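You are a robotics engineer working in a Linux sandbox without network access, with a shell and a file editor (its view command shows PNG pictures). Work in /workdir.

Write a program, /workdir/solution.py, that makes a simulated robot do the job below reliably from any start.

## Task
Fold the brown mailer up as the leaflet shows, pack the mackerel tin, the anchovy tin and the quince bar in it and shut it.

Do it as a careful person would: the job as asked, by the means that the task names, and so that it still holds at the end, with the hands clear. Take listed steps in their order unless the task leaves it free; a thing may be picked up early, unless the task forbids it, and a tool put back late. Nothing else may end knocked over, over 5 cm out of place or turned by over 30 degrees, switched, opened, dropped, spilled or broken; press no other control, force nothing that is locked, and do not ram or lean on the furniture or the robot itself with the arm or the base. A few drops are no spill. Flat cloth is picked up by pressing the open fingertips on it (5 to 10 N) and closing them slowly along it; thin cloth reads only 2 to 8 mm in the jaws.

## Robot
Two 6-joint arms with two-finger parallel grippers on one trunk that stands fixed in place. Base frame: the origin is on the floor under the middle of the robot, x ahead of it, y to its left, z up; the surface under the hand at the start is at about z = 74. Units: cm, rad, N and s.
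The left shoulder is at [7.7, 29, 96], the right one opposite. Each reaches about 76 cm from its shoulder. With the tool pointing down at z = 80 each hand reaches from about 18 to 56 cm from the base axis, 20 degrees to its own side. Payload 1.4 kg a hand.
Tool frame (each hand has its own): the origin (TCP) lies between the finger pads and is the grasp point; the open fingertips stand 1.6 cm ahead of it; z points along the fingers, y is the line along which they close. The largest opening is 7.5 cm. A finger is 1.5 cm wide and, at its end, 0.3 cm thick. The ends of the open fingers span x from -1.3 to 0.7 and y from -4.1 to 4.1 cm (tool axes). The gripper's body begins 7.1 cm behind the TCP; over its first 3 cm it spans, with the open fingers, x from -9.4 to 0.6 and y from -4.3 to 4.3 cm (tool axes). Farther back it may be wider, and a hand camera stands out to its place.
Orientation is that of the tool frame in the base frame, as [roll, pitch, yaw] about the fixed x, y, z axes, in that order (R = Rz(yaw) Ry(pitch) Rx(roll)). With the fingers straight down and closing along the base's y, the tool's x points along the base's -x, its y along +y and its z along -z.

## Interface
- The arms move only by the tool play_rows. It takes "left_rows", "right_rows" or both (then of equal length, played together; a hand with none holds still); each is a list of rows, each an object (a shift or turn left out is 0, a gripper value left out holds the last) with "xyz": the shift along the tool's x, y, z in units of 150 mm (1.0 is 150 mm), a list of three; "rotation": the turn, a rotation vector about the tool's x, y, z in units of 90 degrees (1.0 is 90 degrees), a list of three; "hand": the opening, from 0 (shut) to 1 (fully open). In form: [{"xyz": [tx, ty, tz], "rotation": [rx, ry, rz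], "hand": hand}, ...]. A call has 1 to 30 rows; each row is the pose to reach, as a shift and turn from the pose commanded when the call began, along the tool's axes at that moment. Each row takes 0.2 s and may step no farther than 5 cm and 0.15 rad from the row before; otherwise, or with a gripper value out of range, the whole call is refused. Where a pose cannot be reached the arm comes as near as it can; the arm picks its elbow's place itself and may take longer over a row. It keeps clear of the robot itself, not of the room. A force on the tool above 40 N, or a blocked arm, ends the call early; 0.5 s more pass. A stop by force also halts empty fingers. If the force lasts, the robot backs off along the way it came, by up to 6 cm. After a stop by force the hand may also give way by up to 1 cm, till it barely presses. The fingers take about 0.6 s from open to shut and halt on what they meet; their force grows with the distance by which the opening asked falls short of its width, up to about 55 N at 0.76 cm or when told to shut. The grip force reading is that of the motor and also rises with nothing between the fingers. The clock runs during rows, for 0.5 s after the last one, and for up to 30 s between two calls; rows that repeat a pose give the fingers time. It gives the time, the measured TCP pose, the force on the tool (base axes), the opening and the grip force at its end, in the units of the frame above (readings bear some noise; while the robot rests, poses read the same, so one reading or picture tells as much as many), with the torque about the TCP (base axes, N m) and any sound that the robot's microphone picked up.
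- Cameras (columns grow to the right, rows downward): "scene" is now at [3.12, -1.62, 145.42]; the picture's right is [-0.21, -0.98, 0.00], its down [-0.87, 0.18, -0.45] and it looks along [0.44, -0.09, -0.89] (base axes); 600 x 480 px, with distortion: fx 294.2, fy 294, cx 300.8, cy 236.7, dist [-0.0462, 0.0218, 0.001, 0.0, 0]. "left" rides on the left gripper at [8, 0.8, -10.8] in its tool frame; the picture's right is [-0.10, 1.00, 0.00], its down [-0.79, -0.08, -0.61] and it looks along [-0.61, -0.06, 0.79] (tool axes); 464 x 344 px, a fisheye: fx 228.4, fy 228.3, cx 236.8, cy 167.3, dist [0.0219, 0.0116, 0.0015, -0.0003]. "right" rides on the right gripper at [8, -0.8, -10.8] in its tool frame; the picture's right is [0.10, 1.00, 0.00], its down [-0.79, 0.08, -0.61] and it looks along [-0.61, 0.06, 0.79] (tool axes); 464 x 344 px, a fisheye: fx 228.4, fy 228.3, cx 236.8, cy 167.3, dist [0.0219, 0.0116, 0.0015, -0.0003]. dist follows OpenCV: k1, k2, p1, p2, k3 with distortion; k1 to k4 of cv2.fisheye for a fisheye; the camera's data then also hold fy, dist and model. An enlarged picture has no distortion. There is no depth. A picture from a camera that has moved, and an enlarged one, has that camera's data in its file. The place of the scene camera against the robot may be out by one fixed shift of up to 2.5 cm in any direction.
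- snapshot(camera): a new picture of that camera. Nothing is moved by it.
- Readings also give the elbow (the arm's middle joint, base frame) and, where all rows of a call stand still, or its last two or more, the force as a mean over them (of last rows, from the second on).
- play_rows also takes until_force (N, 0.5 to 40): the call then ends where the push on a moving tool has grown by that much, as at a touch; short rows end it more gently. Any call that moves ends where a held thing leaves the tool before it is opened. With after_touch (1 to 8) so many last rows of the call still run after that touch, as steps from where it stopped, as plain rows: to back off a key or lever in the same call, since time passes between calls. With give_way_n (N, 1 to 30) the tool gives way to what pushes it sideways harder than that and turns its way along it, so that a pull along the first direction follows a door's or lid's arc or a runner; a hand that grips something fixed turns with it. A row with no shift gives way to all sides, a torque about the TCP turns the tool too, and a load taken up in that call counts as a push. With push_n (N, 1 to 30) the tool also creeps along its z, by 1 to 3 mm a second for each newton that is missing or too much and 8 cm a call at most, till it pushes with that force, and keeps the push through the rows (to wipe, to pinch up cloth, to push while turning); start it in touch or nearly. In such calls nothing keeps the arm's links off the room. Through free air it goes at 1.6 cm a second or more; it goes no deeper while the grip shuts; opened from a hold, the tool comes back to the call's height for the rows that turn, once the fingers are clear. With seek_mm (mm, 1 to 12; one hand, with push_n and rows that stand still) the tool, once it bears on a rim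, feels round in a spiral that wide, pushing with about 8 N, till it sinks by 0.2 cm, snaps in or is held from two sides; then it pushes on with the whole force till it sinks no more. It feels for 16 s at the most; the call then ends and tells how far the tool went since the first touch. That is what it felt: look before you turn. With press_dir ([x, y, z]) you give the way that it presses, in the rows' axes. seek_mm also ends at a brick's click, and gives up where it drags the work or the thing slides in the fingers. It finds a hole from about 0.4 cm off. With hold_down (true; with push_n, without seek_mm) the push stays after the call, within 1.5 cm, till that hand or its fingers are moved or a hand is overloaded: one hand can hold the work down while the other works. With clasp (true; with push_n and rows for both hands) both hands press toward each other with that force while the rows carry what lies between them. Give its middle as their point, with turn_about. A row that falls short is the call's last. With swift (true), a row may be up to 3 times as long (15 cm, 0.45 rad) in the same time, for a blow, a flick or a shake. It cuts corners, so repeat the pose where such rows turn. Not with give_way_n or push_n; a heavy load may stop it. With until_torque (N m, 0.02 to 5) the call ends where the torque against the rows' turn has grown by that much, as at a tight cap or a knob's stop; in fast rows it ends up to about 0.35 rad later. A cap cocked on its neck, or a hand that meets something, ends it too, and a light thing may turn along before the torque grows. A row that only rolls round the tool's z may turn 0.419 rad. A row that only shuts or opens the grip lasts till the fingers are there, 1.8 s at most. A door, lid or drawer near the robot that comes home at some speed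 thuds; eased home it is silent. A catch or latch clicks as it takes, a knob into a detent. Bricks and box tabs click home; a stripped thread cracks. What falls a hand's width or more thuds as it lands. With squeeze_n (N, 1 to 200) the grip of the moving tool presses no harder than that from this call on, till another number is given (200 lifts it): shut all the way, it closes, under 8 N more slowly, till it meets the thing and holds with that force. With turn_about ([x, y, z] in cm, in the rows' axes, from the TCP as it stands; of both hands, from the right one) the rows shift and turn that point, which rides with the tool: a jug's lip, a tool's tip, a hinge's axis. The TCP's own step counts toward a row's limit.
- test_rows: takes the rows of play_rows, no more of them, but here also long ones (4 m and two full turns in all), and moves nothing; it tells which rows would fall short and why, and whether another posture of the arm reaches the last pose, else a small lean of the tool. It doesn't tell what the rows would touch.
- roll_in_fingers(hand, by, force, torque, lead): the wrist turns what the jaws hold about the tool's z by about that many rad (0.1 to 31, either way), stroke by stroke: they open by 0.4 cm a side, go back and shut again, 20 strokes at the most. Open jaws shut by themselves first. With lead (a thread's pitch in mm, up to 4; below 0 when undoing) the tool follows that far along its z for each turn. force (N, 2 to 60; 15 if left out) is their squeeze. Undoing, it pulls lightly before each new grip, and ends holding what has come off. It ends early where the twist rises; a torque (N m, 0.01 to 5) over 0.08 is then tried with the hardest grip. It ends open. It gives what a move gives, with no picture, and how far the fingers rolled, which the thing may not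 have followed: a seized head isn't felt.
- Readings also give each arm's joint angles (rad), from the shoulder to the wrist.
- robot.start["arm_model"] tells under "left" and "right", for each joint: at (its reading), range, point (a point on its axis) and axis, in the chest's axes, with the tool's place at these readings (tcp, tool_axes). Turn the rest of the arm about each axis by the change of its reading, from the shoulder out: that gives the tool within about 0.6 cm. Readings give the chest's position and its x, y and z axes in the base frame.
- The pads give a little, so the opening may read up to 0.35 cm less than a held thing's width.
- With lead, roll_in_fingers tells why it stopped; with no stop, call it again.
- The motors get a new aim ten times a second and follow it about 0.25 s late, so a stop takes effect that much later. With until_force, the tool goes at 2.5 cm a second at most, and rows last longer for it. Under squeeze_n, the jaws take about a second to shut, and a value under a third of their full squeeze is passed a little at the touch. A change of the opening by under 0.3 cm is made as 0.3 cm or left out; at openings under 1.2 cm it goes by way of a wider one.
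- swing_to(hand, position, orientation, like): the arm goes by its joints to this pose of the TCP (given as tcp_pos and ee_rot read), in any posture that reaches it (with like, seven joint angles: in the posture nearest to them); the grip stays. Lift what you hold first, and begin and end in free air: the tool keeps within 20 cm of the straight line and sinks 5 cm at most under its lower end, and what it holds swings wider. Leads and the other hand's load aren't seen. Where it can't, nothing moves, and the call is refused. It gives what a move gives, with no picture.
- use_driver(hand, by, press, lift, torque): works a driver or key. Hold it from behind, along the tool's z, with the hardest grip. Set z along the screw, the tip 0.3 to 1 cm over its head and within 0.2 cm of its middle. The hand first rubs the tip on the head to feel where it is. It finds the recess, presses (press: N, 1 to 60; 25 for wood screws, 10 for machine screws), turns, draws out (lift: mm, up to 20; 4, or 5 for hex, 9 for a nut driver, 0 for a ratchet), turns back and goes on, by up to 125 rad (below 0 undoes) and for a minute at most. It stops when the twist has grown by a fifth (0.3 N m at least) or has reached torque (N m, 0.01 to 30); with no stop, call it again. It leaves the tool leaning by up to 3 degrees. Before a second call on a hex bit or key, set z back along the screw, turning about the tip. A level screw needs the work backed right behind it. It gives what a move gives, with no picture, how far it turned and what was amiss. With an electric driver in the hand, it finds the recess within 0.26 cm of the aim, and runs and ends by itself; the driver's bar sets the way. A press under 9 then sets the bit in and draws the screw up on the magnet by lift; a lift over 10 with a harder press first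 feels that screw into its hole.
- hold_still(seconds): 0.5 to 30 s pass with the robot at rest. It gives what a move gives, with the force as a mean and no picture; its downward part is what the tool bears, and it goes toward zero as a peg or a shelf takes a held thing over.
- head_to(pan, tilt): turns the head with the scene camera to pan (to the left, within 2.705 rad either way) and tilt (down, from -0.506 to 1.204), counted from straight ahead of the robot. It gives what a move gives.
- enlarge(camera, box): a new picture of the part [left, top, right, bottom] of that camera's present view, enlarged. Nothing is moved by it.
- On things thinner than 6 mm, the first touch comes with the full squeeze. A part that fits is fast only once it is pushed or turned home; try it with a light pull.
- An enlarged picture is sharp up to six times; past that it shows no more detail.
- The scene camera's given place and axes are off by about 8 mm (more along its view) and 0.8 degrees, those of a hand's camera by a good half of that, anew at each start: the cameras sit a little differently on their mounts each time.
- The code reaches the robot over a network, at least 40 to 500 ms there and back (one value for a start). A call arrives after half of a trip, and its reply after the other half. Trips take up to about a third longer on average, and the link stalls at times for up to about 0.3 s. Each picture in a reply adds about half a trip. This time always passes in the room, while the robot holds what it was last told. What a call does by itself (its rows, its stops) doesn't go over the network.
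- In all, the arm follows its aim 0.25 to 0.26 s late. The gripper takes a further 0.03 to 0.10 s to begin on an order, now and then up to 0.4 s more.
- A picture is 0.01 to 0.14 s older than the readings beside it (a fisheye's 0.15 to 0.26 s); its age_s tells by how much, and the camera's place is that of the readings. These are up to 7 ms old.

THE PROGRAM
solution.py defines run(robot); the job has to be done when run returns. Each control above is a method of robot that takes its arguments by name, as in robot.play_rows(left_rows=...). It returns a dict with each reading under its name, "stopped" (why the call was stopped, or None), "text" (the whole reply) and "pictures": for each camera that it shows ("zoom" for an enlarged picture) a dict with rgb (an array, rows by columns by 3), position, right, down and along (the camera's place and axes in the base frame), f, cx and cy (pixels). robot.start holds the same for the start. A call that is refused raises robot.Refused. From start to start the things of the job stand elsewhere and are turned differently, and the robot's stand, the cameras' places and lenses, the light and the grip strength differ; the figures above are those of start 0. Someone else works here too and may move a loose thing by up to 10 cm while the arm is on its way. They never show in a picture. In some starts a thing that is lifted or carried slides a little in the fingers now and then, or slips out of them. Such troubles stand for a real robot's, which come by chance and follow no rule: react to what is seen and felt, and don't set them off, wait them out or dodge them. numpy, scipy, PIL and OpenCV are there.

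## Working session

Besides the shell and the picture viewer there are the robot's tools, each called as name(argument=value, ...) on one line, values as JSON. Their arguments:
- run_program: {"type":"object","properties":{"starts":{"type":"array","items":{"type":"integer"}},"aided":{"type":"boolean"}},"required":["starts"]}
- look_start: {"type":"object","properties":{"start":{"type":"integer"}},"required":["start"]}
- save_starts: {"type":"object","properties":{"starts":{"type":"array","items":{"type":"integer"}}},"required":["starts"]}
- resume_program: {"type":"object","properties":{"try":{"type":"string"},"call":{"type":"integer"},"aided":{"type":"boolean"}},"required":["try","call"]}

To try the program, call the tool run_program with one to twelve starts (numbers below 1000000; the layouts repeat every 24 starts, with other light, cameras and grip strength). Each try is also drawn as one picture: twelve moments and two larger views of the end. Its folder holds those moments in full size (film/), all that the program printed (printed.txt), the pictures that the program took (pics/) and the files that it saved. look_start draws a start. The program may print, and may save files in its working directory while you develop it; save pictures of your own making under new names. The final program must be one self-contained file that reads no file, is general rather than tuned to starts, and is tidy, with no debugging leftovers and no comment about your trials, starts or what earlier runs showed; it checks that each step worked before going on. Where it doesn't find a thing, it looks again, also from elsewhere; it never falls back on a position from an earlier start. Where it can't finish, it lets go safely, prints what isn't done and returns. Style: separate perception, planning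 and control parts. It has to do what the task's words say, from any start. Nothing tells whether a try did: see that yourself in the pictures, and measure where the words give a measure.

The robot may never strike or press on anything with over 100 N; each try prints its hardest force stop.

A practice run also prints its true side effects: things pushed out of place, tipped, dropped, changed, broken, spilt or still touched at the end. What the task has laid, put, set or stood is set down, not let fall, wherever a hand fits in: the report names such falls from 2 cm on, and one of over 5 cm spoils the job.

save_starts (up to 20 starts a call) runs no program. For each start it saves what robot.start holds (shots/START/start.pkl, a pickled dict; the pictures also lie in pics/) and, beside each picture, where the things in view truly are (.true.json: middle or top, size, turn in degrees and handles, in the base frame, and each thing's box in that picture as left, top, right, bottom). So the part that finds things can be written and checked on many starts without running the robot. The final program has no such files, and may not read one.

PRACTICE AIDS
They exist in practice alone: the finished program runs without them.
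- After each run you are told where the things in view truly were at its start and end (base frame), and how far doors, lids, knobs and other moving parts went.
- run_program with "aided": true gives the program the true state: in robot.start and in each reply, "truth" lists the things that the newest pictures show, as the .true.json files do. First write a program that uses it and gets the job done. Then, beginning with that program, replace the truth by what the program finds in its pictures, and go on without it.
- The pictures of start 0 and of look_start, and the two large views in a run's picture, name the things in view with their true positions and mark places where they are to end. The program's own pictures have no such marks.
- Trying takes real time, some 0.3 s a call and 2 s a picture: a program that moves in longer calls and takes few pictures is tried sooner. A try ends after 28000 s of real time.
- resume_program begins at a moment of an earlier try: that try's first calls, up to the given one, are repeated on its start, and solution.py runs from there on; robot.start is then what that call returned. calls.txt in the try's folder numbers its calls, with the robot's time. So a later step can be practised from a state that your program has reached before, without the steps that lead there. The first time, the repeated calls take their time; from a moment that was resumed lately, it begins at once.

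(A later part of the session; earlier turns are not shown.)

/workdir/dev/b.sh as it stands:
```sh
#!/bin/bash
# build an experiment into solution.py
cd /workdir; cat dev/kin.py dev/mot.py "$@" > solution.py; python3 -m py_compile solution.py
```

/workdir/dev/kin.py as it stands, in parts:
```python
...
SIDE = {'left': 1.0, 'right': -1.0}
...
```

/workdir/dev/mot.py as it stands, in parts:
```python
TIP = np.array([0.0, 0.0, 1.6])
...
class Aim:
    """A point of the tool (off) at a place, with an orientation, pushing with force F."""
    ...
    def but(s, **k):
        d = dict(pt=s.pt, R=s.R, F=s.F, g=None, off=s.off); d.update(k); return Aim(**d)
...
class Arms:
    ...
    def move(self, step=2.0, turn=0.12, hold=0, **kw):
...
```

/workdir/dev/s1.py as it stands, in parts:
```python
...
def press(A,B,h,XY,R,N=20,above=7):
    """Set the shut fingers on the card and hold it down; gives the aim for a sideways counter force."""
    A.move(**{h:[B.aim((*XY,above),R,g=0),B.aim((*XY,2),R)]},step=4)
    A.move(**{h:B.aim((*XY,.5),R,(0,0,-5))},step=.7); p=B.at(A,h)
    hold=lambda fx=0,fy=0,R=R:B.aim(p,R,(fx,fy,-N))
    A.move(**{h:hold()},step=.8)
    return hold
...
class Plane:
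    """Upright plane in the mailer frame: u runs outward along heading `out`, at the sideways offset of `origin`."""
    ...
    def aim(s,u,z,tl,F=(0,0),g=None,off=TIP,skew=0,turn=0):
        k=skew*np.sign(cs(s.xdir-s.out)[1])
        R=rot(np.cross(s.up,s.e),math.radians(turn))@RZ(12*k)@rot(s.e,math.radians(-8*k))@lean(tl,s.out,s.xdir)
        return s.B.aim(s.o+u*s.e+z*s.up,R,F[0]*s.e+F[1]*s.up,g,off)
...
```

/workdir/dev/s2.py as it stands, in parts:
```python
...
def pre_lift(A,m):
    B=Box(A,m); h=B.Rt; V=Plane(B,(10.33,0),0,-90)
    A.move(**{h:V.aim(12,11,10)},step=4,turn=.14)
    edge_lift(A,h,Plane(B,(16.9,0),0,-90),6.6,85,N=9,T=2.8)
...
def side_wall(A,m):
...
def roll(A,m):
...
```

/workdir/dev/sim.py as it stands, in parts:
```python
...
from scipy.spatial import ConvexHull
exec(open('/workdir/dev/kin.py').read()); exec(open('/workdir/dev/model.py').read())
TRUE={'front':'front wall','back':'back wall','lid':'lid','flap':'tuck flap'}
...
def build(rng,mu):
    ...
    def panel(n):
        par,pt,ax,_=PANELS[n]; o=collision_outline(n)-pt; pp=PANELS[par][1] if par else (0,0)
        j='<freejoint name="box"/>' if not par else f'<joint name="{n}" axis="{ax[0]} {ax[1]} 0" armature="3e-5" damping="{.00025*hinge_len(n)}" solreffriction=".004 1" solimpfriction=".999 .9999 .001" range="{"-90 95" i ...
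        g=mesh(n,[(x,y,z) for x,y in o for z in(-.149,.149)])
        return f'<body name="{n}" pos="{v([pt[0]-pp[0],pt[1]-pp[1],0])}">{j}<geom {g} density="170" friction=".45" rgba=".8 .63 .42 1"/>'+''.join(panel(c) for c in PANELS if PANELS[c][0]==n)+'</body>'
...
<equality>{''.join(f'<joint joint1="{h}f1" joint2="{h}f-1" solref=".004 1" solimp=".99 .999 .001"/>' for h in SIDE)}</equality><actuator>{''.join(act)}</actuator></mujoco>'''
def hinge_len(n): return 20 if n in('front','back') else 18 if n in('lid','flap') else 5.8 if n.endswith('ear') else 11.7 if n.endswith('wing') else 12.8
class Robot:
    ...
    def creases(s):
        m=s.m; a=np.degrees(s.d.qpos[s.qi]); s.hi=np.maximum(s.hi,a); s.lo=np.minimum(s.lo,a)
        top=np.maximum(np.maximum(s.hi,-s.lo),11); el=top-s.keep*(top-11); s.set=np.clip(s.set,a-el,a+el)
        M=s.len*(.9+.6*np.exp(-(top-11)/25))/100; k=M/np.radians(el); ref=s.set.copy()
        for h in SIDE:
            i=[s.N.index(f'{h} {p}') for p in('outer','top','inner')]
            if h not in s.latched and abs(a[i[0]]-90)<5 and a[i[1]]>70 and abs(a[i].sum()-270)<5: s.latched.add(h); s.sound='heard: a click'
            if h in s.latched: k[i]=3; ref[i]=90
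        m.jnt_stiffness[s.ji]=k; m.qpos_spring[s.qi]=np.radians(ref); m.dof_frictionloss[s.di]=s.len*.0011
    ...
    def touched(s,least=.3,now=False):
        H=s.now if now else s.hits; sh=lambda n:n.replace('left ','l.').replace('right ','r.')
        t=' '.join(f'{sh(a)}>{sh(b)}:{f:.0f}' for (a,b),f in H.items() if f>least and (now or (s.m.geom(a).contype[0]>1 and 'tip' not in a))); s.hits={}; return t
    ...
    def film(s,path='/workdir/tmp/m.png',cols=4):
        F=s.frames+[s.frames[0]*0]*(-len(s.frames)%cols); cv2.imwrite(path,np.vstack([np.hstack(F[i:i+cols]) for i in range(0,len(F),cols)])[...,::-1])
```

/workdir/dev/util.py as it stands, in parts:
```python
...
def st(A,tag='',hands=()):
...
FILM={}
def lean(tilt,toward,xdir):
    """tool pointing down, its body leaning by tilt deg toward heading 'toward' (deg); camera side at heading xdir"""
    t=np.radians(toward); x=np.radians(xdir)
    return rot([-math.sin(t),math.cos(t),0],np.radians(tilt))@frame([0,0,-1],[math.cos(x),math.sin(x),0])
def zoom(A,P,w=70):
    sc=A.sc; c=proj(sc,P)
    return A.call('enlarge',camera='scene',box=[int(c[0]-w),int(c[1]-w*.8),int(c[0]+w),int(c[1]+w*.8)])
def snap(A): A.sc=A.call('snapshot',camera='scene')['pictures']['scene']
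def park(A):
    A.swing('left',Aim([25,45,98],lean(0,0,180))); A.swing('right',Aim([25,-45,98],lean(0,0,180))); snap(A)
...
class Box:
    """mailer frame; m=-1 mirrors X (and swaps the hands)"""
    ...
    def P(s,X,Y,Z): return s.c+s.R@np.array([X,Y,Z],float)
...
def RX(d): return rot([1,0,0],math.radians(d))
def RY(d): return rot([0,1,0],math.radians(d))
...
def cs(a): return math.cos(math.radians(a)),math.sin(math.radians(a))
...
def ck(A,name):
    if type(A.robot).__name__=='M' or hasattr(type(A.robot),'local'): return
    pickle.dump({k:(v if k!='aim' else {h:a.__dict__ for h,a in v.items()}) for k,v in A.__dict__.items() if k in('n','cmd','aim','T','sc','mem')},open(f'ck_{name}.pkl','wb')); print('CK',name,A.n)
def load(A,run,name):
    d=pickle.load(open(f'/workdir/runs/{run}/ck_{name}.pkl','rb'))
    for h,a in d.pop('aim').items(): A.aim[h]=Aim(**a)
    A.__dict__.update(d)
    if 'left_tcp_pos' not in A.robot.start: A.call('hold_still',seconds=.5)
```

```bash
cd /workdir; cat > dev/e1.py <<'E'
def run(robot):
    A=Arms(robot); park(A); B=Box(A)
    A.move(left=Aim([30,25,92],lean(0,0,-150)),right=Aim([30,-25,92],lean(0,0,180)),step=4)
    press(A,B,'left',(-4.5,-1.5),RX(20)@lean(15,180,-100),N=15,above=11); snap(A); st(A,'held')
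    for k in range(3):
        pre_lift(A,1); snap(A)
        if A.T['right inner wall']['now']>25: break
    else: return
    ck(A,'pre'); side_wall(A,1); ck(A,'side'); roll(A,1); ck(A,'roll'); zoom(A,Box(A).P(8,-3,4),40)
E
dev/b.sh dev/util.py dev/s1.py dev/s2.py dev/e1.py
cat > tmp/t2.py <<'E'
import sys,time; sys.path[:0]=['/workdir','/workdir/dev']
import sim; from solution import *
r=sim.Robot(int(sys.argv[1]),err=0); FILM.update(az=200,el=20,scale=7,size=(330,280))
try: run(r)
except Exception as e: print(repr(e))
r.film(cols=6)
E
python3 tmp/t2.py 4
```

```text
8 held box 41.0,2.1,74.1 -90 t0   
13 lift u0 0.1 z0.1,0.1 end r7.0 a34/85 ro=7 rt=11 ri=10  |r 22.8,-0.0,4.0 F -11.6,-1.3,-1.1  
14 rel ro=0 rt=15 ri=-1   
20 lift u0 -0.4 z0.1,0.1 end r4.8 a65/85 ro=8 rt=52 ri=6  |r 18.5,-0.2,4.5 F -3.5,-1.5,1.5  r.mid-1>r.inner:3
21 rel ro=28 rt=39 ri=4   
27 lift u0 -4.1 z0.1,0.3 end r4.7 a70/85 ro=50 rt=22 ri=-0  |r 14.4,-0.3,4.5 F -2.6,-1.2,0.9  r.mid-1>r.inner:3 r.root-1>r.inner:2
28 rel ro=56 rt=28   
```

run_program(starts=[4,6], aided=true)

```text
start 4: the program ran to its end; ended at 66 s after 36 calls; force stops 0; side effects: prize box is still touched; prize box right inner is still touched; picture: runs/063_start4/film.png
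truly, at the start (base frame, cm): brown mailer middle [41.0, 2.1, 74.1], turned -90.0 degrees; mackerel tin middle [31.1, 48.3, 75.0], turned -151.0 degrees; brown mailer inside top [41.4, 2.1, 74.3], turned -90.0 degrees; anchovy tin middle [63.3, 25.9, 74.9], turned 11.0 degrees; quince bar middle [45.6, -37.4, 74.9], turned 110.0 degrees; brown mailer right front ear middle [31.6, -10.7, 74.1], turned to -0.0 degrees (shut 90.0, open 0.0); brown mailer left front ear middle [31.7, 15.0, 74.1], turned to -0.0 degrees (shut 90.0, open 0.0); brown mailer front wall middle [31.5, 2.1, 74.1], turned to 0.0 degrees (shut 90.0, open 0.0); brown mailer left outer wall middle [41.1, 15.6, 74.1], turned to 0.0 degrees (shut 90.0, open 0.0); brown mailer left wall top middle [41.1, 19.1, 74.1], turned to 0.0 degrees (shut 90.0, open 0.0); brown mailer right outer wall middle [41.0, -11.4, 74.1], turned to 0.0 degrees (shut 90.0, open 0.0); brown mailer left inner wall middle [41.1, 22.5, 74.1], turned to 0.0 degrees (shut 90.0, open 0.0); brown mailer right wall top middle [41.0, -14.9, 74.1], turned to 0.0 degrees (shut 90.0, open 0.0); brown mailer right inner wall middle [41.0, -18.3, 74.1], turned to 0.0 degrees (shut 90.0, open 0.0); brown mailer left back ear middle [50.5, 14.9, 74.1], turned to 0.0 degrees (shut 90.0, open 0.0); brown mailer right back ear middle [50.4, -10.8, 74.1], turned to 0.0 degrees (shut 90.0, open 0.0)
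truly, at the end (base frame, cm): brown mailer middle [41.0, 2.0, 74.1], turned -90.0 degrees; mackerel tin middle [31.1, 48.3, 75.0], turned -151.0 degrees; brown mailer inside top [41.4, 2.0, 74.3], turned -90.0 degrees; anchovy tin middle [63.3, 25.9, 74.9], turned 11.0 degrees; quince bar middle [45.6, -37.4, 74.9], turned 110.0 degrees; brown mailer right inner wall middle [41.0, -6.5, 83.9], turned to 20.8 degrees (shut 90.0, open 0.0); brown mailer right wall top middle [41.0, -7.9, 80.8], turned to 0.6 degrees (shut 90.0, open 0.0); brown mailer left outer wall middle [41.1, 15.5, 74.2], turned to 0.0 degrees (shut 90.0, open 0.0); brown mailer right outer wall middle [40.9, -8.1, 77.3], turned to 93.8 degrees (shut 90.0, open 0.0); brown mailer front wall middle [31.5, 2.1, 74.2], turned to 0.6 degrees (shut 90.0, open 0.0); brown mailer left front ear middle [31.6, 14.9, 74.2], turned to 0.0 degrees (shut 90.0, open 0.0); brown mailer left wall top middle [41.1, 19.0, 74.2], turned to -0.0 degrees (shut 90.0, open 0.0); brown mailer back wall middle [50.6, 2.0, 74.2], turned to 0.0 degrees (shut 90.0, open 0.0); brown mailer left back ear middle [50.5, 14.8, 74.2], turned to 0.0 degrees (shut 90.0, open 0.0); brown mailer right front ear middle [31.5, -10.8, 74.2], turned to 0.0 degrees (shut 90.0, open 0.0); brown mailer left inner wall middle [41.1, 22.4, 74.2], turned to -0.0 degrees (shut 90.0, open 0.0)
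truly, parts that move: brown mailer right front ear turns from 90 (shut) to 0 (open) degrees: -0 at the start, -0 to -0 on the way, 0 at the end; brown mailer left front ear turns from 90 (shut) to 0 (open) degrees: -0 at the start, -0 to -0 on the way, 0 at the end; brown mailer front wall turns from 90 (shut) to 0 (open) degrees: 0 at the start, 0 to 0.6 on the way, 0.6 at the end; brown mailer left outer wall turns from 90 (shut) to 0 (open) degrees: 0 at the start, 0 to 0 on the way, 0 at the end; brown mailer left wall top turns from 90 (shut) to 0 (open) degrees: 0 at the start, 0 to 0 on the way, -0 at the end; brown mailer right outer wall turns from 90 (shut) to 0 (open) degrees: 0 at the start, 0 to 134.7 on the way, 93.8 at the end; brown mailer left inner wall turns from 90 (shut) to 0 (open) degrees: 0 at the start, 0 to 0 on the way, -0 at the end; brown mailer right wall top turns from 90 (shut) to 0 (open) degrees: 0 at the start, -1.6 to 12.3 on the way, 0.6 at the end
8 held box 41.0,2.1,74.1 -90 t0 
13 lift u0 -0.5 z0.0,0.1 end r6.8 a41/85 rt=12 ri=31  |r 21.5,-0.6,4.5 F -10.8,-0.1,-4.3
14 rel rt=-1 ri=20 
20 lift u0 -1.1 z-0.0,0.1 end r4.8 a67/85 ro=19 rt=10 ri=40  |r 17.6,-0.6,4.4 F -3.1,-1.1,0.8
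21 rel ro=35 rt=6 ri=31 
CK pre 22
23 under ro=13 rt=0 ri=21  |r 20.3,0.3,3.2 F -1.1,0.0,-0.3 w4.08
24 pinch ro=3 rt=6 ri=36  |r 19.5,0.2,3.5 F 0.7,-0.4,-1.5 w0.24
25 half ro=53 ri=30  |r 14.4,-0.3,9.0 F 1.0,0.3,0.9 w0.2
26 up ro=88 rt=-2 ri=10  |r 10.0,-0.4,10.3 F -1.1,0.1,2.4 w0.2
27 rel ro=41 rt=1 ri=22 
29 push ro=96 rt=5 ri=29  |r 7.3,-0.1,10.3 F -1.1,-0.4,-2.9
CK side 29
30 90 ro=117 rt=7 ri=34  |r 5.2,-0.2,7.6 F 0.2,0.2,-4.3 w6.52
31 120 ro=135 rt=3 ri=23  |r 5.6,-0.0,5.5 F 0.8,0.7,-5.1 w5.6
32 150 ro=132 rt=1  |r 8.1,-0.3,3.2 F 0.3,0.4,-3.4 w3.52
33 180 ro=110 ri=21  |r 9.9,-0.4,2.3 F -1.0,0.7,-1.4 w0.96
34 180 ro=108  |r 10.0,-0.5,2.3 F -0.8,0.3,-0.9 w0.48
35 rel ro=94 
CK roll 35

start 6: the program ran to its end; ended at 58 s after 36 calls; force stops 0; side effects: prize box is still touched; prize box right inner is still touched; picture: runs/063_start6/film.png
truly, at the start (base frame, cm): brown mailer middle [38.2, 3.1, 74.1], turned -98.0 degrees; mackerel tin middle [32.7, 39.7, 75.0], turned 178.0 degrees; brown mailer inside top [38.6, 3.0, 74.3], turned -98.0 degrees; anchovy tin middle [62.4, 24.8, 74.9], turned -158.0 degrees; quince bar middle [32.4, -32.6, 74.9], turned -61.0 degrees; brown mailer right front ear middle [27.2, -8.5, 74.1], turned to -0.0 degrees (shut 90.0, open 0.0); brown mailer left inner wall middle [40.9, 23.3, 74.1], turned to 0.0 degrees (shut 90.0, open 0.0); brown mailer left wall top middle [40.5, 19.9, 74.1], turned to 0.0 degrees (shut 90.0, open 0.0); brown mailer front wall middle [28.8, 4.3, 74.1], turned to 0.0 degrees (shut 90.0, open 0.0); brown mailer left outer wall middle [40.0, 16.4, 74.1], turned to 0.0 degrees (shut 90.0, open 0.0); brown mailer left front ear middle [30.6, 17.0, 74.1], turned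 to -0.0 degrees (shut 90.0, open 0.0); brown mailer right outer wall middle [36.5, -10.3, 74.1], turned to 0.0 degrees (shut 90.0, open 0.0); brown mailer right wall top middle [36.0, -13.8, 74.1], turned to 0.0 degrees (shut 90.0, open 0.0); brown mailer right inner wall middle [35.6, -17.2, 74.1], turned to 0.0 degrees (shut 90.0, open 0.0); brown mailer left back ear middle [49.3, 14.6, 74.1], turned to 0.0 degrees (shut 90.0, open 0.0); brown mailer right back ear middle [45.9, -10.9, 74.1], turned to 0.0 degrees (shut 90.0, open 0.0)
truly, at the end (base frame, cm): brown mailer middle [38.1, 3.5, 74.1], turned -97.0 degrees; mackerel tin middle [32.7, 39.7, 75.0], turned 178.0 degrees; brown mailer inside top [38.5, 3.4, 74.3], turned -97.0 degrees; anchovy tin middle [62.4, 24.8, 74.9], turned -158.0 degrees; quince bar middle [32.4, -32.6, 74.9], turned -61.0 degrees; brown mailer right inner wall middle [37.1, -4.3, 83.8], turned to 18.8 degrees (shut 90.0, open 0.0); brown mailer right wall top middle [36.9, -5.9, 80.7], turned to 3.0 degrees (shut 90.0, open 0.0); brown mailer left outer wall middle [39.9, 16.9, 74.2], turned to 0.1 degrees (shut 90.0, open 0.0); brown mailer right outer wall middle [36.8, -6.4, 77.3], turned to 97.7 degrees (shut 90.0, open 0.0); brown mailer left front ear middle [30.5, 17.4, 74.2], turned to 0.0 degrees (shut 90.0, open 0.0); brown mailer front wall middle [28.7, 4.7, 74.2], turned to 0.0 degrees (shut 90.0, open 0.0); brown mailer left wall top middle [40.3, 20.3, 74.2], turned to -0.0 degrees (shut 90.0, open 0.0); brown mailer left back ear middle [49.1, 15.0, 74.2], turned to 0.0 degrees (shut 90.0, open 0.0); brown mailer back wall middle [47.6, 2.2, 74.1], turned to -0.0 degrees (shut 90.0, open 0.0); brown mailer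 left inner wall middle [40.8, 23.7, 74.2], turned to -0.0 degrees (shut 90.0, open 0.0); brown mailer right front ear middle [27.1, -8.1, 74.2], turned to 0.0 degrees (shut 90.0, open 0.0)
truly, parts that move: brown mailer right front ear turns from 90 (shut) to 0 (open) degrees: -0 at the start, -0 to -0 on the way, 0 at the end; brown mailer left inner wall turns from 90 (shut) to 0 (open) degrees: 0 at the start, 0 to 0 on the way, -0 at the end; brown mailer left wall top turns from 90 (shut) to 0 (open) degrees: 0 at the start, 0 to 0 on the way, -0 at the end; brown mailer front wall turns from 90 (shut) to 0 (open) degrees: 0 at the start, 0 to 0 on the way, 0 at the end; brown mailer left outer wall turns from 90 (shut) to 0 (open) degrees: 0 at the start, 0 to 0.1 on the way, 0.1 at the end; brown mailer left front ear turns from 90 (shut) to 0 (open) degrees: -0 at the start, -0 to -0 on the way, 0 at the end; brown mailer right outer wall turns from 90 (shut) to 0 (open) degrees: 0 at the start, 0 to 138.6 on the way, 97.7 at the end; brown mailer right wall top turns from 90 (shut) to 0 (open) degrees: 0 at the start, -1.7 to 11.1 on the way, 3 at the end
8 held box 38.2,3.1,74.1 -98 t0 
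13 lift u0 -0.1 z-0.1,-0.0 end r6.3 a55/85 box 38.3,3.5,74.1 -97 t0 rt=11 ri=45  |r 20.8,-0.6,5.1 F -8.5,-0.5,-7.4
14 rel rt=1 ri=19 
20 lift u0 -0.8 z-0.1,0.0 end r5.1 a70/85 ro=27 rt=8 ri=28  |r 17.8,-0.5,4.7 F -2.1,-1.0,0.3
21 rel ro=37 
CK pre 22
23 under ro=14 rt=3 ri=20  |r 20.3,0.3,3.3 F -2.7,0.1,-2.4 w4.1
24 pinch ro=7 rt=7 ri=31  |r 19.8,0.2,3.7 F -0.9,-0.2,-2.9 w0.22
25 half ro=50  |r 15.2,-0.0,9.3 F -0.8,0.2,-0.7 w0.21
26 up ro=93 rt=-2 ri=3  |r 10.2,0.2,10.9 F -1.8,-0.1,-0.0 w0.21
27 rel ro=43 rt=4 ri=20 
29 push ro=98 rt=7 ri=25  |r 7.4,0.2,10.0 F -0.8,-0.5,-1.5
CK side 29
30 90 ro=115 rt=9 ri=32  |r 5.3,-0.3,7.5 F -0.1,0.3,-4.1 w6.5
31 120 ro=133 rt=6 ri=24  |r 5.8,-0.1,5.3 F 0.7,0.5,-4.8 w5.61
32 150 ro=139 rt=4 ri=20  |r 6.8,0.0,4.1 F 1.1,1.2,-6.8 w3.54
33 180 ro=117  |r 10.0,-0.4,2.7 F -1.8,1.1,-3.9 w0.89
34 180 ro=115  |r 10.1,-0.4,2.7 F -1.5,0.9,-3.4 w0.55
35 rel ro=98 
CK roll 35
```

```bash
cd /workdir; ls -l --time-style=full-iso runs/063_start4 runs/063_start6 | awk '{print $7,$9}'; cat > dev/e1.py <<'E'
def pre_roll(A,m):
    B=Box(A,m); h=B.Rt; V=Plane(B,(17,0),0,-90)
    def f(a,T=0,N=0,r=4.6):
        c,s=cs(a); return V.aim(r*c+.45*s,.15+r*s-.2*c+.6*max(0,a-90)/90,np.interp(a,[30,150],[45,5]),(-T*s,T*c-N),0)
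    A.move(**{h:[V.aim(10,7,30,g=0),V.aim(8,.6,45),V.aim(5,.6,45)]},step=3); st(A,'under',[h])
    for part in ([f(30,1),f(60,2),f(80,2)],[f(100,3,1)],[f(120,3,2)],[f(140,3,2)],[f(160,3,2)],[f(180,3,3)],[f(180,3,10)]):
        A.move(**{h:part},step=1.5); st(A,'over',[h])
    A.move(**{h:[f(a) for a in (150,120,90,60)]+[V.aim(5,10,20)]},step=2); st(A,'rel')
def run(robot):
    A=Arms(robot); park(A); B=Box(A)
    A.move(left=Aim([30,25,92],lean(0,0,-150)),right=Aim([30,-25,92],lean(0,0,180)),step=4)
    press(A,B,'left',(-4.5,-1.5),RX(20)@lean(15,180,-100),N=15,above=11); snap(A); st(A,'held')
    pre_lift(A,1); snap(A)
    ck(A,'pre'); pre_roll(A,1); ck(A,'rolled'); zoom(A,Box(A).P(14,-3,4),40)
E
dev/b.sh dev/util.py dev/s1.py dev/s2.py dev/e1.py; python3 tmp/t2.py 4
```

```text
 
 
00:00:00.000000000 calls.txt
22:47:03.391105069 ck_pre.pkl
22:48:06.445487161 ck_roll.pkl
22:47:44.339320918 ck_side.pkl
22:48:39.486184879 film
00:00:00.000000000 film.png
22:48:07.431152592 pics
22:48:06.445487161 printed.txt
22:45:30.670709156 solution.py
 
 
 
00:00:00.000000000 calls.txt
22:46:48.625138989 ck_pre.pkl
22:47:55.543737120 ck_roll.pkl
22:47:29.591843287 ck_side.pkl
22:48:26.826184416 film
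00:00:00.000000000 film.png
22:47:56.234320019 pics
22:47:55.543737120 printed.txt
22:45:29.884130392 solution.py
8 held box 41.0,2.1,74.1 -90 t0   
13 lift u0 0.1 z0.1,0.1 end r7.0 a34/85 ro=7 rt=11 ri=10  |r 22.8,-0.0,4.0 F -11.6,-1.3,-1.1  
14 rel ro=0 rt=15 ri=-1   
16 under rt=18  |r 22.1,0.1,0.3 F 0.1,0.6,0.8  
17 over ro=6 rt=58 ri=7  |r 18.4,0.4,4.6 F -2.2,-0.7,-0.7  
18 over ro=3 rt=79  |r 17.1,0.1,4.2 F -3.1,-0.8,-0.4  
19 over rt=95 ri=8  |r 16.0,0.1,4.1 F -3.7,-0.9,-2.9  
20 over ro=0 ri=21  |r 15.5,0.1,3.6 F -4.8,-0.8,-5.7  
21 over ri=62  |r 14.0,0.1,2.2 F -2.5,-0.8,-4.6  
22 over ri=88  |r 13.7,0.1,0.8 F -1.6,-0.7,-6.4  
23 over  |r 13.7,0.1,0.8 F -1.4,-0.7,-13.4  
24 rel rt=50 ri=46   
```

run_program(starts=[4], aided=true)

```text
start 4: the program ran to its end; ended at 41 s after 25 calls; force stops 0; side effects: prize box is still touched; picture: runs/064_start4/film.png
truly, at the start (base frame, cm): brown mailer middle [41.0, 2.1, 74.1], turned -90.0 degrees; mackerel tin middle [31.1, 48.3, 75.0], turned -151.0 degrees; brown mailer inside top [41.4, 2.1, 74.3], turned -90.0 degrees; anchovy tin middle [63.3, 25.9, 74.9], turned 11.0 degrees; quince bar middle [45.6, -37.4, 74.9], turned 110.0 degrees; brown mailer right front ear middle [31.6, -10.7, 74.1], turned to -0.0 degrees (shut 90.0, open 0.0); brown mailer left front ear middle [31.7, 15.0, 74.1], turned to -0.0 degrees (shut 90.0, open 0.0); brown mailer front wall middle [31.5, 2.1, 74.1], turned to 0.0 degrees (shut 90.0, open 0.0); brown mailer left outer wall middle [41.1, 15.6, 74.1], turned to 0.0 degrees (shut 90.0, open 0.0); brown mailer left wall top middle [41.1, 19.1, 74.1], turned to 0.0 degrees (shut 90.0, open 0.0); brown mailer right outer wall middle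 [41.0, -11.4, 74.1], turned to 0.0 degrees (shut 90.0, open 0.0); brown mailer left inner wall middle [41.1, 22.5, 74.1], turned to 0.0 degrees (shut 90.0, open 0.0); brown mailer right wall top middle [41.0, -14.9, 74.1], turned to 0.0 degrees (shut 90.0, open 0.0); brown mailer right inner wall middle [41.0, -18.3, 74.1], turned to 0.0 degrees (shut 90.0, open 0.0); brown mailer left back ear middle [50.5, 14.9, 74.1], turned to 0.0 degrees (shut 90.0, open 0.0); brown mailer right back ear middle [50.4, -10.8, 74.1], turned to 0.0 degrees (shut 90.0, open 0.0)
truly, at the end (base frame, cm): brown mailer middle [41.1, 2.1, 74.1], turned -90.0 degrees; mackerel tin middle [31.1, 48.3, 75.0], turned -151.0 degrees; brown mailer inside top [41.5, 2.1, 74.3], turned -90.0 degrees; anchovy tin middle [63.3, 25.9, 74.9], turned 11.0 degrees; quince bar middle [45.6, -37.4, 74.9], turned 110.0 degrees; brown mailer left outer wall middle [41.1, 15.6, 74.2], turned to 0.0 degrees (shut 90.0, open 0.0); brown mailer front wall middle [31.5, 2.2, 74.2], turned to 0.0 degrees (shut 90.0, open 0.0); brown mailer right inner wall middle [41.0, -14.9, 77.4], turned to 85.4 degrees (shut 90.0, open 0.0); brown mailer left front ear middle [31.7, 15.0, 74.2], turned to 0.0 degrees (shut 90.0, open 0.0); brown mailer right wall top middle [41.0, -14.8, 74.2], turned to 10.1 degrees (shut 90.0, open 0.0); brown mailer left wall top middle [41.1, 19.1, 74.2], turned to -0.0 degrees (shut 90.0, open 0.0); brown mailer back wall middle [50.6, 2.1, 74.1], turned to -0.0 degrees (shut 90.0, open 0.0); brown mailer right outer wall middle [41.0, -11.4, 74.1], turned to -0.0 degrees (shut 90.0, open 0.0); brown mailer left back ear middle [50.5, 15.0, 74.2], turned to 0.0 degrees (shut 90.0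, open 0.0); brown mailer left inner wall middle [41.1, 22.6, 74.2], turned to -0.0 degrees (shut 90.0, open 0.0); brown mailer right front ear middle [31.6, -10.7, 74.2], turned to 0.0 degrees (shut 90.0, open 0.0)
truly, parts that move: brown mailer right front ear turns from 90 (shut) to 0 (open) degrees: -0 at the start, -0 to -0 on the way, 0 at the end; brown mailer left front ear turns from 90 (shut) to 0 (open) degrees: -0 at the start, -0 to -0 on the way, 0 at the end; brown mailer front wall turns from 90 (shut) to 0 (open) degrees: 0 at the start, 0 to 0 on the way, 0 at the end; brown mailer left outer wall turns from 90 (shut) to 0 (open) degrees: 0 at the start, 0 to 0 on the way, 0 at the end; brown mailer left wall top turns from 90 (shut) to 0 (open) degrees: 0 at the start, 0 to 0 on the way, -0 at the end; brown mailer right outer wall turns from 90 (shut) to 0 (open) degrees: 0 at the start, 0 to 8.5 on the way, -0 at the end; brown mailer left inner wall turns from 90 (shut) to 0 (open) degrees: 0 at the start, 0 to 0 on the way, -0 at the end; brown mailer right wall top turns from 90 (shut) to 0 (open) degrees: 0 at the start, 0 to 25.6 on the way, 10.1 at the end
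8 held box 41.0,2.1,74.1 -90 t0 
13 lift u0 -0.5 z-0.0,0.1 end r6.8 a43/85 rt=14 ri=30  |r 21.4,-0.6,4.6 F -10.8,0.0,-4.7
14 rel rt=0 ri=19 
CK pre 15
16 under  |r 23.0,0.4,0.8 F -4.6,0.6,-3.7
17 over ro=6 rt=13 ri=57  |r 18.1,-0.1,4.6 F -1.5,-0.4,-0.7
18 over ro=8 ri=68  |r 17.1,-0.3,4.3 F -3.3,-0.2,-0.8
19 over ri=99  |r 15.7,-0.4,3.9 F -3.0,-0.3,-1.9
20 over ro=5 ri=124  |r 14.9,-0.4,2.9 F -3.1,-0.2,-2.1
21 over ro=-0 ri=146  |r 14.1,-0.5,1.7 F -2.4,-0.3,-2.7
22 over rt=17 ri=155  |r 13.9,-0.4,1.0 F -2.1,-0.1,-7.2
23 over rt=26  |r 13.8,-0.4,0.6 F -1.6,-0.3,-12.3
24 rel rt=10 ri=85 
CK rolled 24
```

```bash
cd /workdir
python3 - <<'E'
import re
s=open('/workdir/dev/sim.py').read()
s=s.replace('''range="{"-90 95" if n.endswith(("top","inner")) else "-175 178"}"''','range="-175 178"')
s=s.replace("11.7 if n.endswith('wing') else 12.8","11.7 if n.endswith('wing') else 17 if n.endswith('top') else 12.8")
s=s.replace("M=s.len*(.9+.6*np.exp(-(top-11)/25))/100","M=s.len*(1.+.3*np.exp(-(top-11)/25))/100")
open('/workdir/dev/sim.py','w').write(s)
E
cat > dev/s3.py <<'E'
def side_aim(B,X,z,tl,F=(0,0),g=None,off=TIP,Y=-1,back=20):
    return B.aim((X,Y,z),RY(tl)@lean(back,-90,-90),(F[0],0,F[1]),g,off)
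def pre_roll(A,m):
    B=Box(A,m); h=B.Rt
    def f(a,T=0,N=0,r=4.6):
        c,s=cs(a); return side_aim(B,17+r*c+.45*s,.15+r*s-.2*c+.6*max(0,a-90)/90,np.interp(a,[30,150],[45,10]),(-T*s,T*c-N),0,back=np.interp(a,[30,90],[0,20]))
    A.move(**{h:[side_aim(B,27,7,30,g=0,back=0),side_aim(B,25,1,45,back=0),side_aim(B,22.5,1,45,back=0)]},step=3); st(A,'under',[h])
    A.move(**{h:[f(30,1),f(60,2),f(80,2),f(100,3,1),f(120,3,2),f(140,3,2),f(160,3,2),f(180,3,3),f(180,3,8)]},step=1.5); st(A,'over',[h])
    A.move(**{h:[f(a) for a in (150,120,90,60)]+[side_aim(B,21,10,15)]},step=2); st(A,'rel')
def raise_side(A,m):
    B=Box(A,m); h=B.Rt
    def arc(a,b,r=3.2,g=None,T=0):
        c,s=cs(a); c2,s2=cs(b); return side_aim(B,10.33+6.95*c+r*c2,.15+6.95*s+r*s2,90-b,(-T*s,T*c),g)
    A.move(**{h:[arc(0,90,9,g=.6),arc(0,90,8),arc(0,90)]},step=2); st(A,'astride',[h])
    A.move(**{h:[arc(0,90,g=0)]},hold=4,squeeze_n=200); st(A,'pinch',[h])
    A.move(**{h:[arc(a,b,T=3) for a,b in ((15,92),(30,95),(45,100),(60,100),(75,100))]},step=1.5); st(A,'up',[h])
    A.move(**{h:[arc(55,100),arc(40,100),arc(40,100,g=.7),arc(40,100,g=.7),arc(40,100,9)]},step=2); st(A,'rel')
def fork(A,m):
    B=Box(A,m); h=B.Rt
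    def up(o,tl,depth=2.5,gap=.15,T=0):
        c,s=cs(o); cl,sl=cs(tl)
        return side_aim(B,10.33+6.95*c+gap*cl-depth*sl,.15+6.95*s-gap*sl-depth*cl,tl,(-T*s,T*c),1,(0,-3.75,1.6),back=np.interp(o,[30,70],[5,20]))
    def f(beta,b=4.3,g=None):
        c,s=cs(beta); tl=38*(180-beta)/90; cl,sl=cs(tl); w=(b*s+.3+.6*(beta-90)/90)/cl
        return side_aim(B,10.48,7.1+b*c-w*sl,tl,(-1,-1.5),w/7.5 if g is None else g,(0,-(w if g is None else 7.5*g)/2,1.6))
    A.move(**{h:[up(30,40,-1,5),up(30,45,1.5,1.2),up(30,45,1.5)]},step=2.5); st(A,'forked',[h])
    A.move(**{h:[up(50,45,1.8,T=1),up(70,42,2,1,T=1.5),f(90,g=1)]},step=1.2); st(A,'upright',[h])
    for part in ((90,105,120),(135,150),(160,170)):
        A.move(**{h:[f(b) for b in part]},step=.5,turn=.05,hold=1); st(A,part[-1],[h])
    a=side_aim(B,10,2.8,0,g=0); A.move(**{h:[a]*4}); st(A,'shut',[h])
    A.move(**{h:a.but(F=(0,0,-10))},step=.6,hold=1); st(A,'down',[h])
    A.move(**{h:[a,a.but(g=.45),a.but(),a.but(),a.but(pt=a.pt-8*a.R[:,2])]}); st(A,'rel')
E
cat > dev/e1.py <<'E'
def run(robot):
    A=Arms(robot); load(A,'064_start4','rolled')
    raise_side(A,1); ck(A,'raised'); fork(A,1); zoom(A,Box(A).P(10,-3,4),40)
E
dev/b.sh dev/util.py dev/s1.py dev/s2.py dev/s3.py dev/e1.py
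cat > tmp/t1.py <<'E'
import sys,time; sys.path[:0]=['/workdir','/workdir/dev']
import sim; from solution import *
b={'front':(150,85),'back':(150,83)}; b.update({f'{s} {e} ear':(170,88) for s in SIDE for e in('front','back')})
b['right inner']=(40,20)
r=sim.Robot(23,(40,0,-90),b,err=0); A=Arms(r); FILM.update(az=200,el=25,scale=9,size=(330,280),at=(40,-10,80)); t=time.time()
try: snap(A); press(A,Box(A),'left',(-4.5,-1.5),RX(20)@lean(15,180,-100),N=15,above=11); pre_roll(A,1); raise_side(A,1); fork(A,1)
except Exception as e: print(repr(e))
r.film(cols=5)
E
python3 tmp/t1.py
```

```text
5 under box 40.0,-0.0,74.1 -90 t0 F=85 B=78 lfe=88 lbe=88 rfe=88 rbe=88 ri=17  |r 22.6,-0.9,0.7 F 0.1,0.6,0.8  
6 over B=76 rt=22 ri=155  |r 13.5,-0.5,0.9 F -1.1,-1.0,-10.9  
7 rel rt=7 ri=85   
8 astride  |r 17.0,-0.7,3.8 F 0.1,1.0,-3.1 w4.47  
9 pinch  |r 17.3,-0.7,3.8 F -0.5,0.8,-3.0 w0.25  
10 up box 39.6,1.4,74.2 -90 t0 F=82 B=79 lfe=84 lbe=84 rfe=84 rbe=83 ro=63 rt=2 ri=36  |r 12.8,-0.9,9.9 F -2.9,-0.1,0.9 w0.03  r.mid-1>r.inner:34 r.mid1>r.inner:35
11 rel box 39.7,1.8,74.2 -90 t0 ro=28 rt=4 ri=67   
12 forked B=76 ro=25  |r 15.7,-1.0,2.1 F -0.7,0.1,-0.1  
13 upright ro=55 ri=71  |r 12.2,-1.2,2.7 F -4.1,-0.4,-1.9  
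14 120 ro=59 rt=7 ri=80  |r 11.8,-1.3,2.9 F -4.1,0.8,-5.3 w6.11  r.mid-1>r.outer:12 r.mid-1>r.top:31 r.mid1>r.inner:54
15 150 ri=89  |r 11.6,-1.3,2.7 F -2.6,0.2,-3.6 w6.08  r.mid-1>r.top:27 r.mid1>r.inner:54
16 170 ro=61 ri=95  |r 11.3,-1.3,2.6 F -1.6,-0.2,-1.4 w6.06  r.mid-1>r.top:24 r.mid1>r.inner:57
17 shut ri=97  |r 10.7,-1.3,2.6 F -0.2,-0.5,1.2 w6.03  r.mid-1>r.top:23 r.mid1>r.inner:58
18 down rbe=81 ro=56 ri=103  |r 11.4,-1.3,2.2 F -1.2,-1.3,-7.5 w5.97  r.mid-1>r.top:21 r.mid1>r.inner:57
19 rel box 38.7,1.4,76.5 -95 t13 rbe=82 lo=13 ri=79   r.mid-1>r.top:18 r.mid1>r.inner:61
```

View /workdir/tmp/m.png

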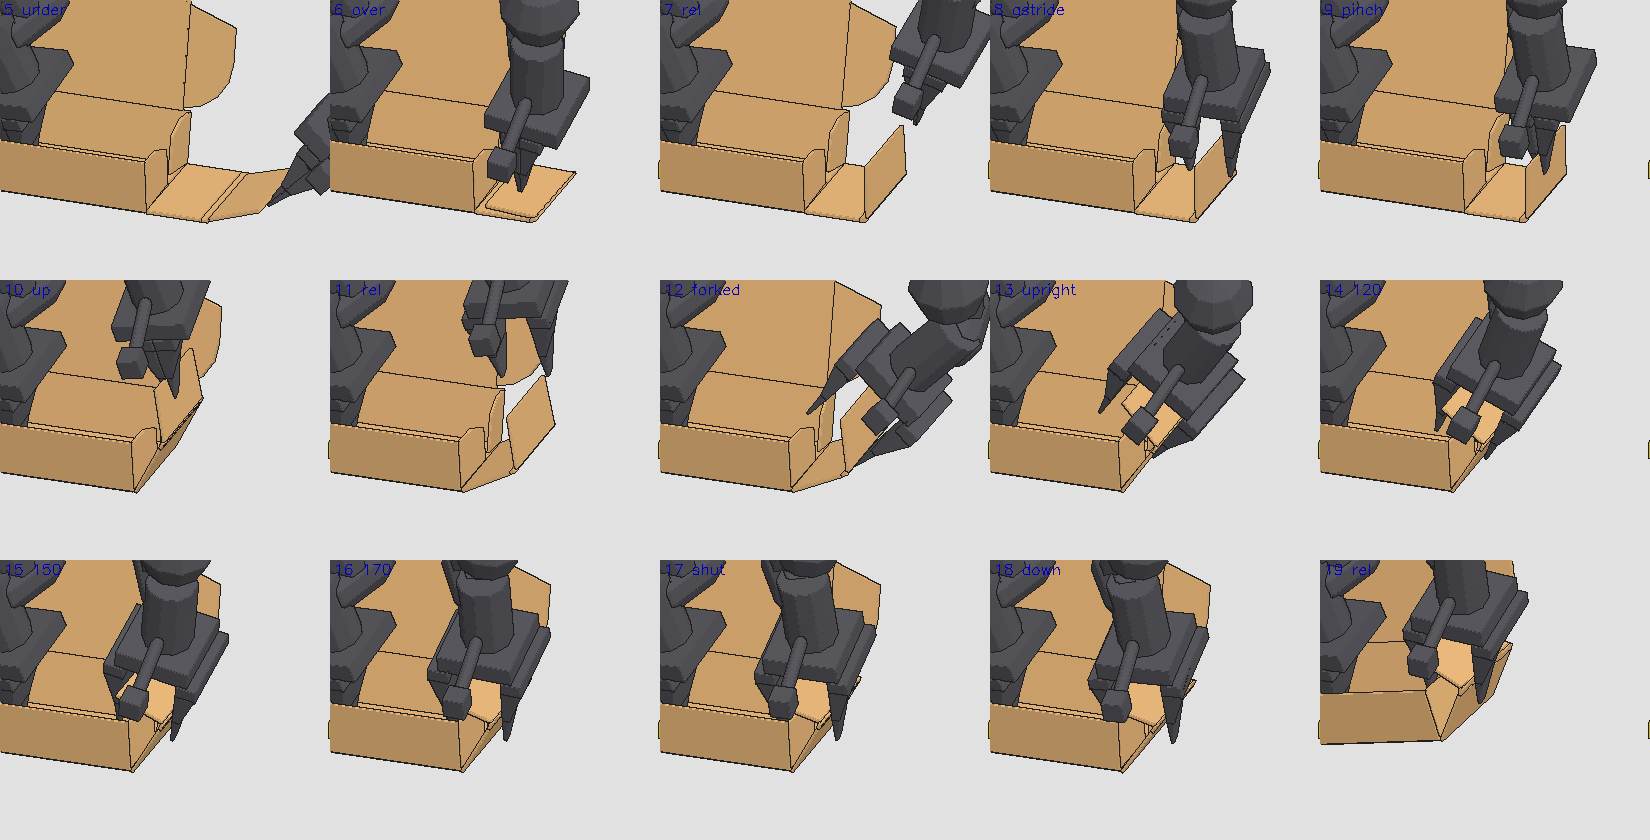

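```bash
cd /workdir; python3 - <<'E'
s=open('/workdir/dev/s3.py').read()
i=s.index("    A.move(**{h:[arc(a,b,T=3)")
s=s[:i]+'''    A.move(**{h:[arc(a,b,T=3) for a,b in ((15,95),(30,102),(45,108),(60,112))]},step=1.5); st(A,'up',[h])
    A.move(**{h:[arc(45,112),arc(25,112),arc(25,112,g=.5),arc(25,112,g=.5),arc(25,105,9)]},step=2); st(A,'rel')
def fork(A,m):
    B=Box(A,m); h=B.Rt
    def up(o,tl,r=5.2,T=0,w=7.5):
        c,s=cs(o)
        return side_aim(B,10.33+r*c+.15*s,.15+r*s-.15*c,tl,(-T*s,T*c),w/7.5,(0,-w/2,1.6),back=np.interp(o,[30,70],[5,20]))
    def f(beta,b=4):
        c,s=cs(beta); tl=30*(180-beta)/90; cl,sl=cs(tl); w=(b*s+.3+.6*(beta-90)/90)/cl
        return side_aim(B,10.48,7.1+b*c-w*sl,tl,(-2,-1),w/7.5,(0,-w/2,1.6))
    A.move(**{h:[up(35,30,13),up(18,55,11),up(9,58,5.5)]},step=2.5); st(A,'forked',[h])
    A.move(**{h:[up(30,56,T=1),up(50,54,T=1.5),up(70,52,T=2.5),up(90,50,T=3)]},step=1.2); st(A,'upright',[h])
    A.move(**{h:[up(90,42,T=3,w=6)]},step=1.2); st(A,'near',[h])
    for part in ((90,105,120),(135,150),(160,170)):
        A.move(**{h:[f(b) for b in part]},step=.5,turn=.05,hold=1); st(A,part[-1],[h])
    a=side_aim(B,10,3,0,g=0); A.move(**{h:[a]*4}); st(A,'shut',[h])
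    A.move(**{h:a.but(F=(0,0,-10))},step=.6,hold=1); st(A,'down',[h])
    A.move(**{h:[a,a.but(g=.45),a.but(),a.but(),a.but(pt=a.pt-8*a.R[:,2])]}); st(A,'rel')
'''
open('/workdir/dev/s3.py','w').write(s)
E
sed -i 's/N=15,above=11); pre_roll/N=22,above=11); pre_roll/' tmp/t1.py
dev/b.sh dev/util.py dev/s1.py dev/s2.py dev/s3.py dev/e1.py; python3 tmp/t1.py
```

```text
5 under box 40.0,0.0,74.1 -90 t0 F=85 B=76 lfe=88 lbe=88 rfe=88 rbe=88 ri=17  |r 22.6,-0.9,0.7 F 0.2,0.6,0.8  
6 over box 40.0,0.3,74.1 -90 t0 rt=22 ri=155  |r 13.5,-0.6,0.9 F -1.1,-0.9,-11.0  
7 rel B=75 rt=7 ri=85   
8 astride  |r 17.0,-0.7,3.8 F 0.1,1.0,-3.1 w4.47  
9 pinch  |r 17.3,-0.7,3.8 F -0.5,0.7,-2.9 w0.25  
10 up box 39.5,0.6,74.2 -90 t0 F=83 B=78 rfe=86 rbe=86 ro=55 rt=3 ri=53  |r 13.0,-0.8,9.2 F -2.3,0.4,1.3  
11 rel lfe=86 lbe=86 ro=23 rt=6 ri=82   r.mid1>r.inner:28 r.mid-1>r.inner:52
12 forked B=76  |r 15.9,-0.5,1.1 F -1.0,0.3,-0.3  
13 upright rfe=90 rbe=90 ro=89  |r 10.6,-0.7,5.3 F -3.1,-0.6,-0.7  
14 near  |r 10.6,-0.7,5.4 F -3.1,-0.6,-1.5 w5.98  
15 120 rfe=92 rbe=91 rt=9 ri=105  |r 10.5,-0.7,4.3 F -2.8,0.8,-5.5 w4.21  
16 150 rbe=90 rt=16 ri=114  |r 10.3,-0.7,4.4 F -2.7,2.4,-9.4 w3.17  
17 170 B=77 rt=22 ri=117  |r 9.9,-0.7,4.5 F -1.7,2.4,-8.9 w2.7  
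18 shut rfe=90 rt=26  |r 9.3,-0.7,4.6 F 0.4,2.4,-8.1 w2.47  
19 down B=80 rt=32 ri=120  |r 9.5,-0.7,4.5 F -0.4,2.4,-17.9 w2.05  
20 rel rbe=88 ro=47 rt=15 ri=85   
```

```bash
cd /workdir; cat > tmp/t1.py <<'E'
import sys,time; sys.path[:0]=['/workdir','/workdir/dev']
import sim,solution; from solution import *
top=float(sys.argv[1])
b={'front':(150,85),'back':(top,83)}; b.update({f'{s} {e} ear':(170,88) for s in SIDE for e in('front','back')})
b['right inner']=(155,85); b['right outer']=(55,23)
r=sim.Robot(23,(40,0,-90),b,err=0); A=Arms(r); t=time.time()
def st2(A,tag,h=()):
    st(A,tag,h)
    if tag in (120,150,'shut','down'): print('     ',r.touched(now=True))
solution.st=st2
snap(A); press(A,Box(A),'left',(-4.5,-1.5),RX(20)@lean(15,180,-100),N=22,above=11); fork(A,1)
E
python3 tmp/t1.py 150; python3 tmp/t1.py 165
```

```text
5 forked box 40.0,0.0,74.2 -90 t0 F=85 B=77 lfe=88 lbe=88 rfe=88 rbe=88 ro=23 ri=83  |r 16.0,-0.5,1.1 F -1.0,0.3,-0.3  
6 upright rfe=89 ro=88 ri=81  |r 10.7,-0.7,5.3 F -3.1,-0.6,-0.6  
7 near rbe=90 ro=90  |r 10.6,-0.8,5.4 F -2.9,-0.4,-1.7 w5.98  
8 120 rfe=91 rt=2 ri=110  |r 10.5,-0.8,4.3 F -2.6,0.9,-5.5 w4.22  
      l.tip1>base:25 r.tip-1>r.outer:3 r.tip1>r.inner:2
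9 150 rt=13 ri=118  |r 10.3,-0.8,4.4 F -2.3,2.3,-9.0 w3.15  
      l.tip1>base:24 r.back ear>r.outer:2 r.back ear>r.top:131 r.back ear>r.inner:203 r.tip-1>r.outer:31 r.tip1>r.inner:32
10 170 rt=22  |r 9.9,-0.8,4.5 F -1.5,2.3,-8.5 w2.65  
11 shut B=79 rt=27  |r 9.3,-0.8,4.5 F 0.6,2.4,-7.7 w2.39  
      l.tip1>base:17 r.back ear>r.outer:12 r.back ear>r.top:274 r.back ear>r.inner:324 r.tip-1>r.outer:54 r.tip1>r.inner:50
12 down B=80 rt=35 ri=120  |r 9.5,-0.7,4.4 F -0.2,2.3,-17.4 w1.88  
      l.tip1>base:25 r.back ear>r.outer:13 r.back ear>r.top:297 r.back ear>r.inner:301 r.tip-1>r.outer:55 r.tip1>r.inner:49
13 rel rbe=88 ro=47 rt=17 ri=84   
5 forked box 40.0,0.0,74.2 -90 t0 F=85 B=85 lfe=88 lbe=88 rfe=88 rbe=88 ro=23 ri=83  |r 16.0,-0.5,1.1 F -1.0,0.3,-0.3  
6 upright rfe=89 rbe=90 ro=88 ri=81  |r 10.7,-0.7,5.3 F -3.1,-0.6,-0.6  
7 near ro=90  |r 10.6,-0.8,5.4 F -2.9,-0.4,-1.8 w5.98  
8 120 B=87 rt=2 ri=110  |r 10.5,-0.8,4.4 F -2.6,0.9,-5.7 w4.22  
      l.tip1>base:25 r.tip-1>r.outer:4 r.tip1>r.inner:2
9 150 rt=4 ri=135  |r 10.5,-0.7,4.1 F -2.4,1.2,-6.4 w2.75  
      l.tip1>base:25 r.tip-1>r.outer:5 r.tip1>r.inner:3
10 170 rt=27 ri=133  |r 10.4,-0.7,4.1 F -2.0,1.2,-6.1 w1.68  
11 shut rt=56 ri=123  |r 10.0,-0.7,4.0 F -0.8,0.9,-5.8 w0.82  r.mid1>r.inner:15
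      l.tip1>base:23 r.front ear>r.outer:31 r.front ear>r.inner:17 r.back ear>r.outer:34 r.back ear>r.inner:67 r.tip-1>r.outer:54 r.tip1>r.inner:44 r.mid1>r.inner:11
12 down rt=55 ri=125  |r 10.0,-0.7,3.8 F -0.7,0.8,-14.5 w0.8  r.mid1>r.inner:16 r.mid-1>r.outer:8
      l.tip1>base:25 r.front ear>r.outer:2 r.front ear>r.inner:10 r.back ear>r.outer:2 r.back ear>r.inner:10 r.tip-1>r.outer:50 r.mid-1>r.outer:8 r.tip1>r.inner:49 r.mid1>r.inner:3
13 rel ro=47 rt=27 ri=84   r.mid-1>r.outer:11 r.mid1>r.inner:11
```

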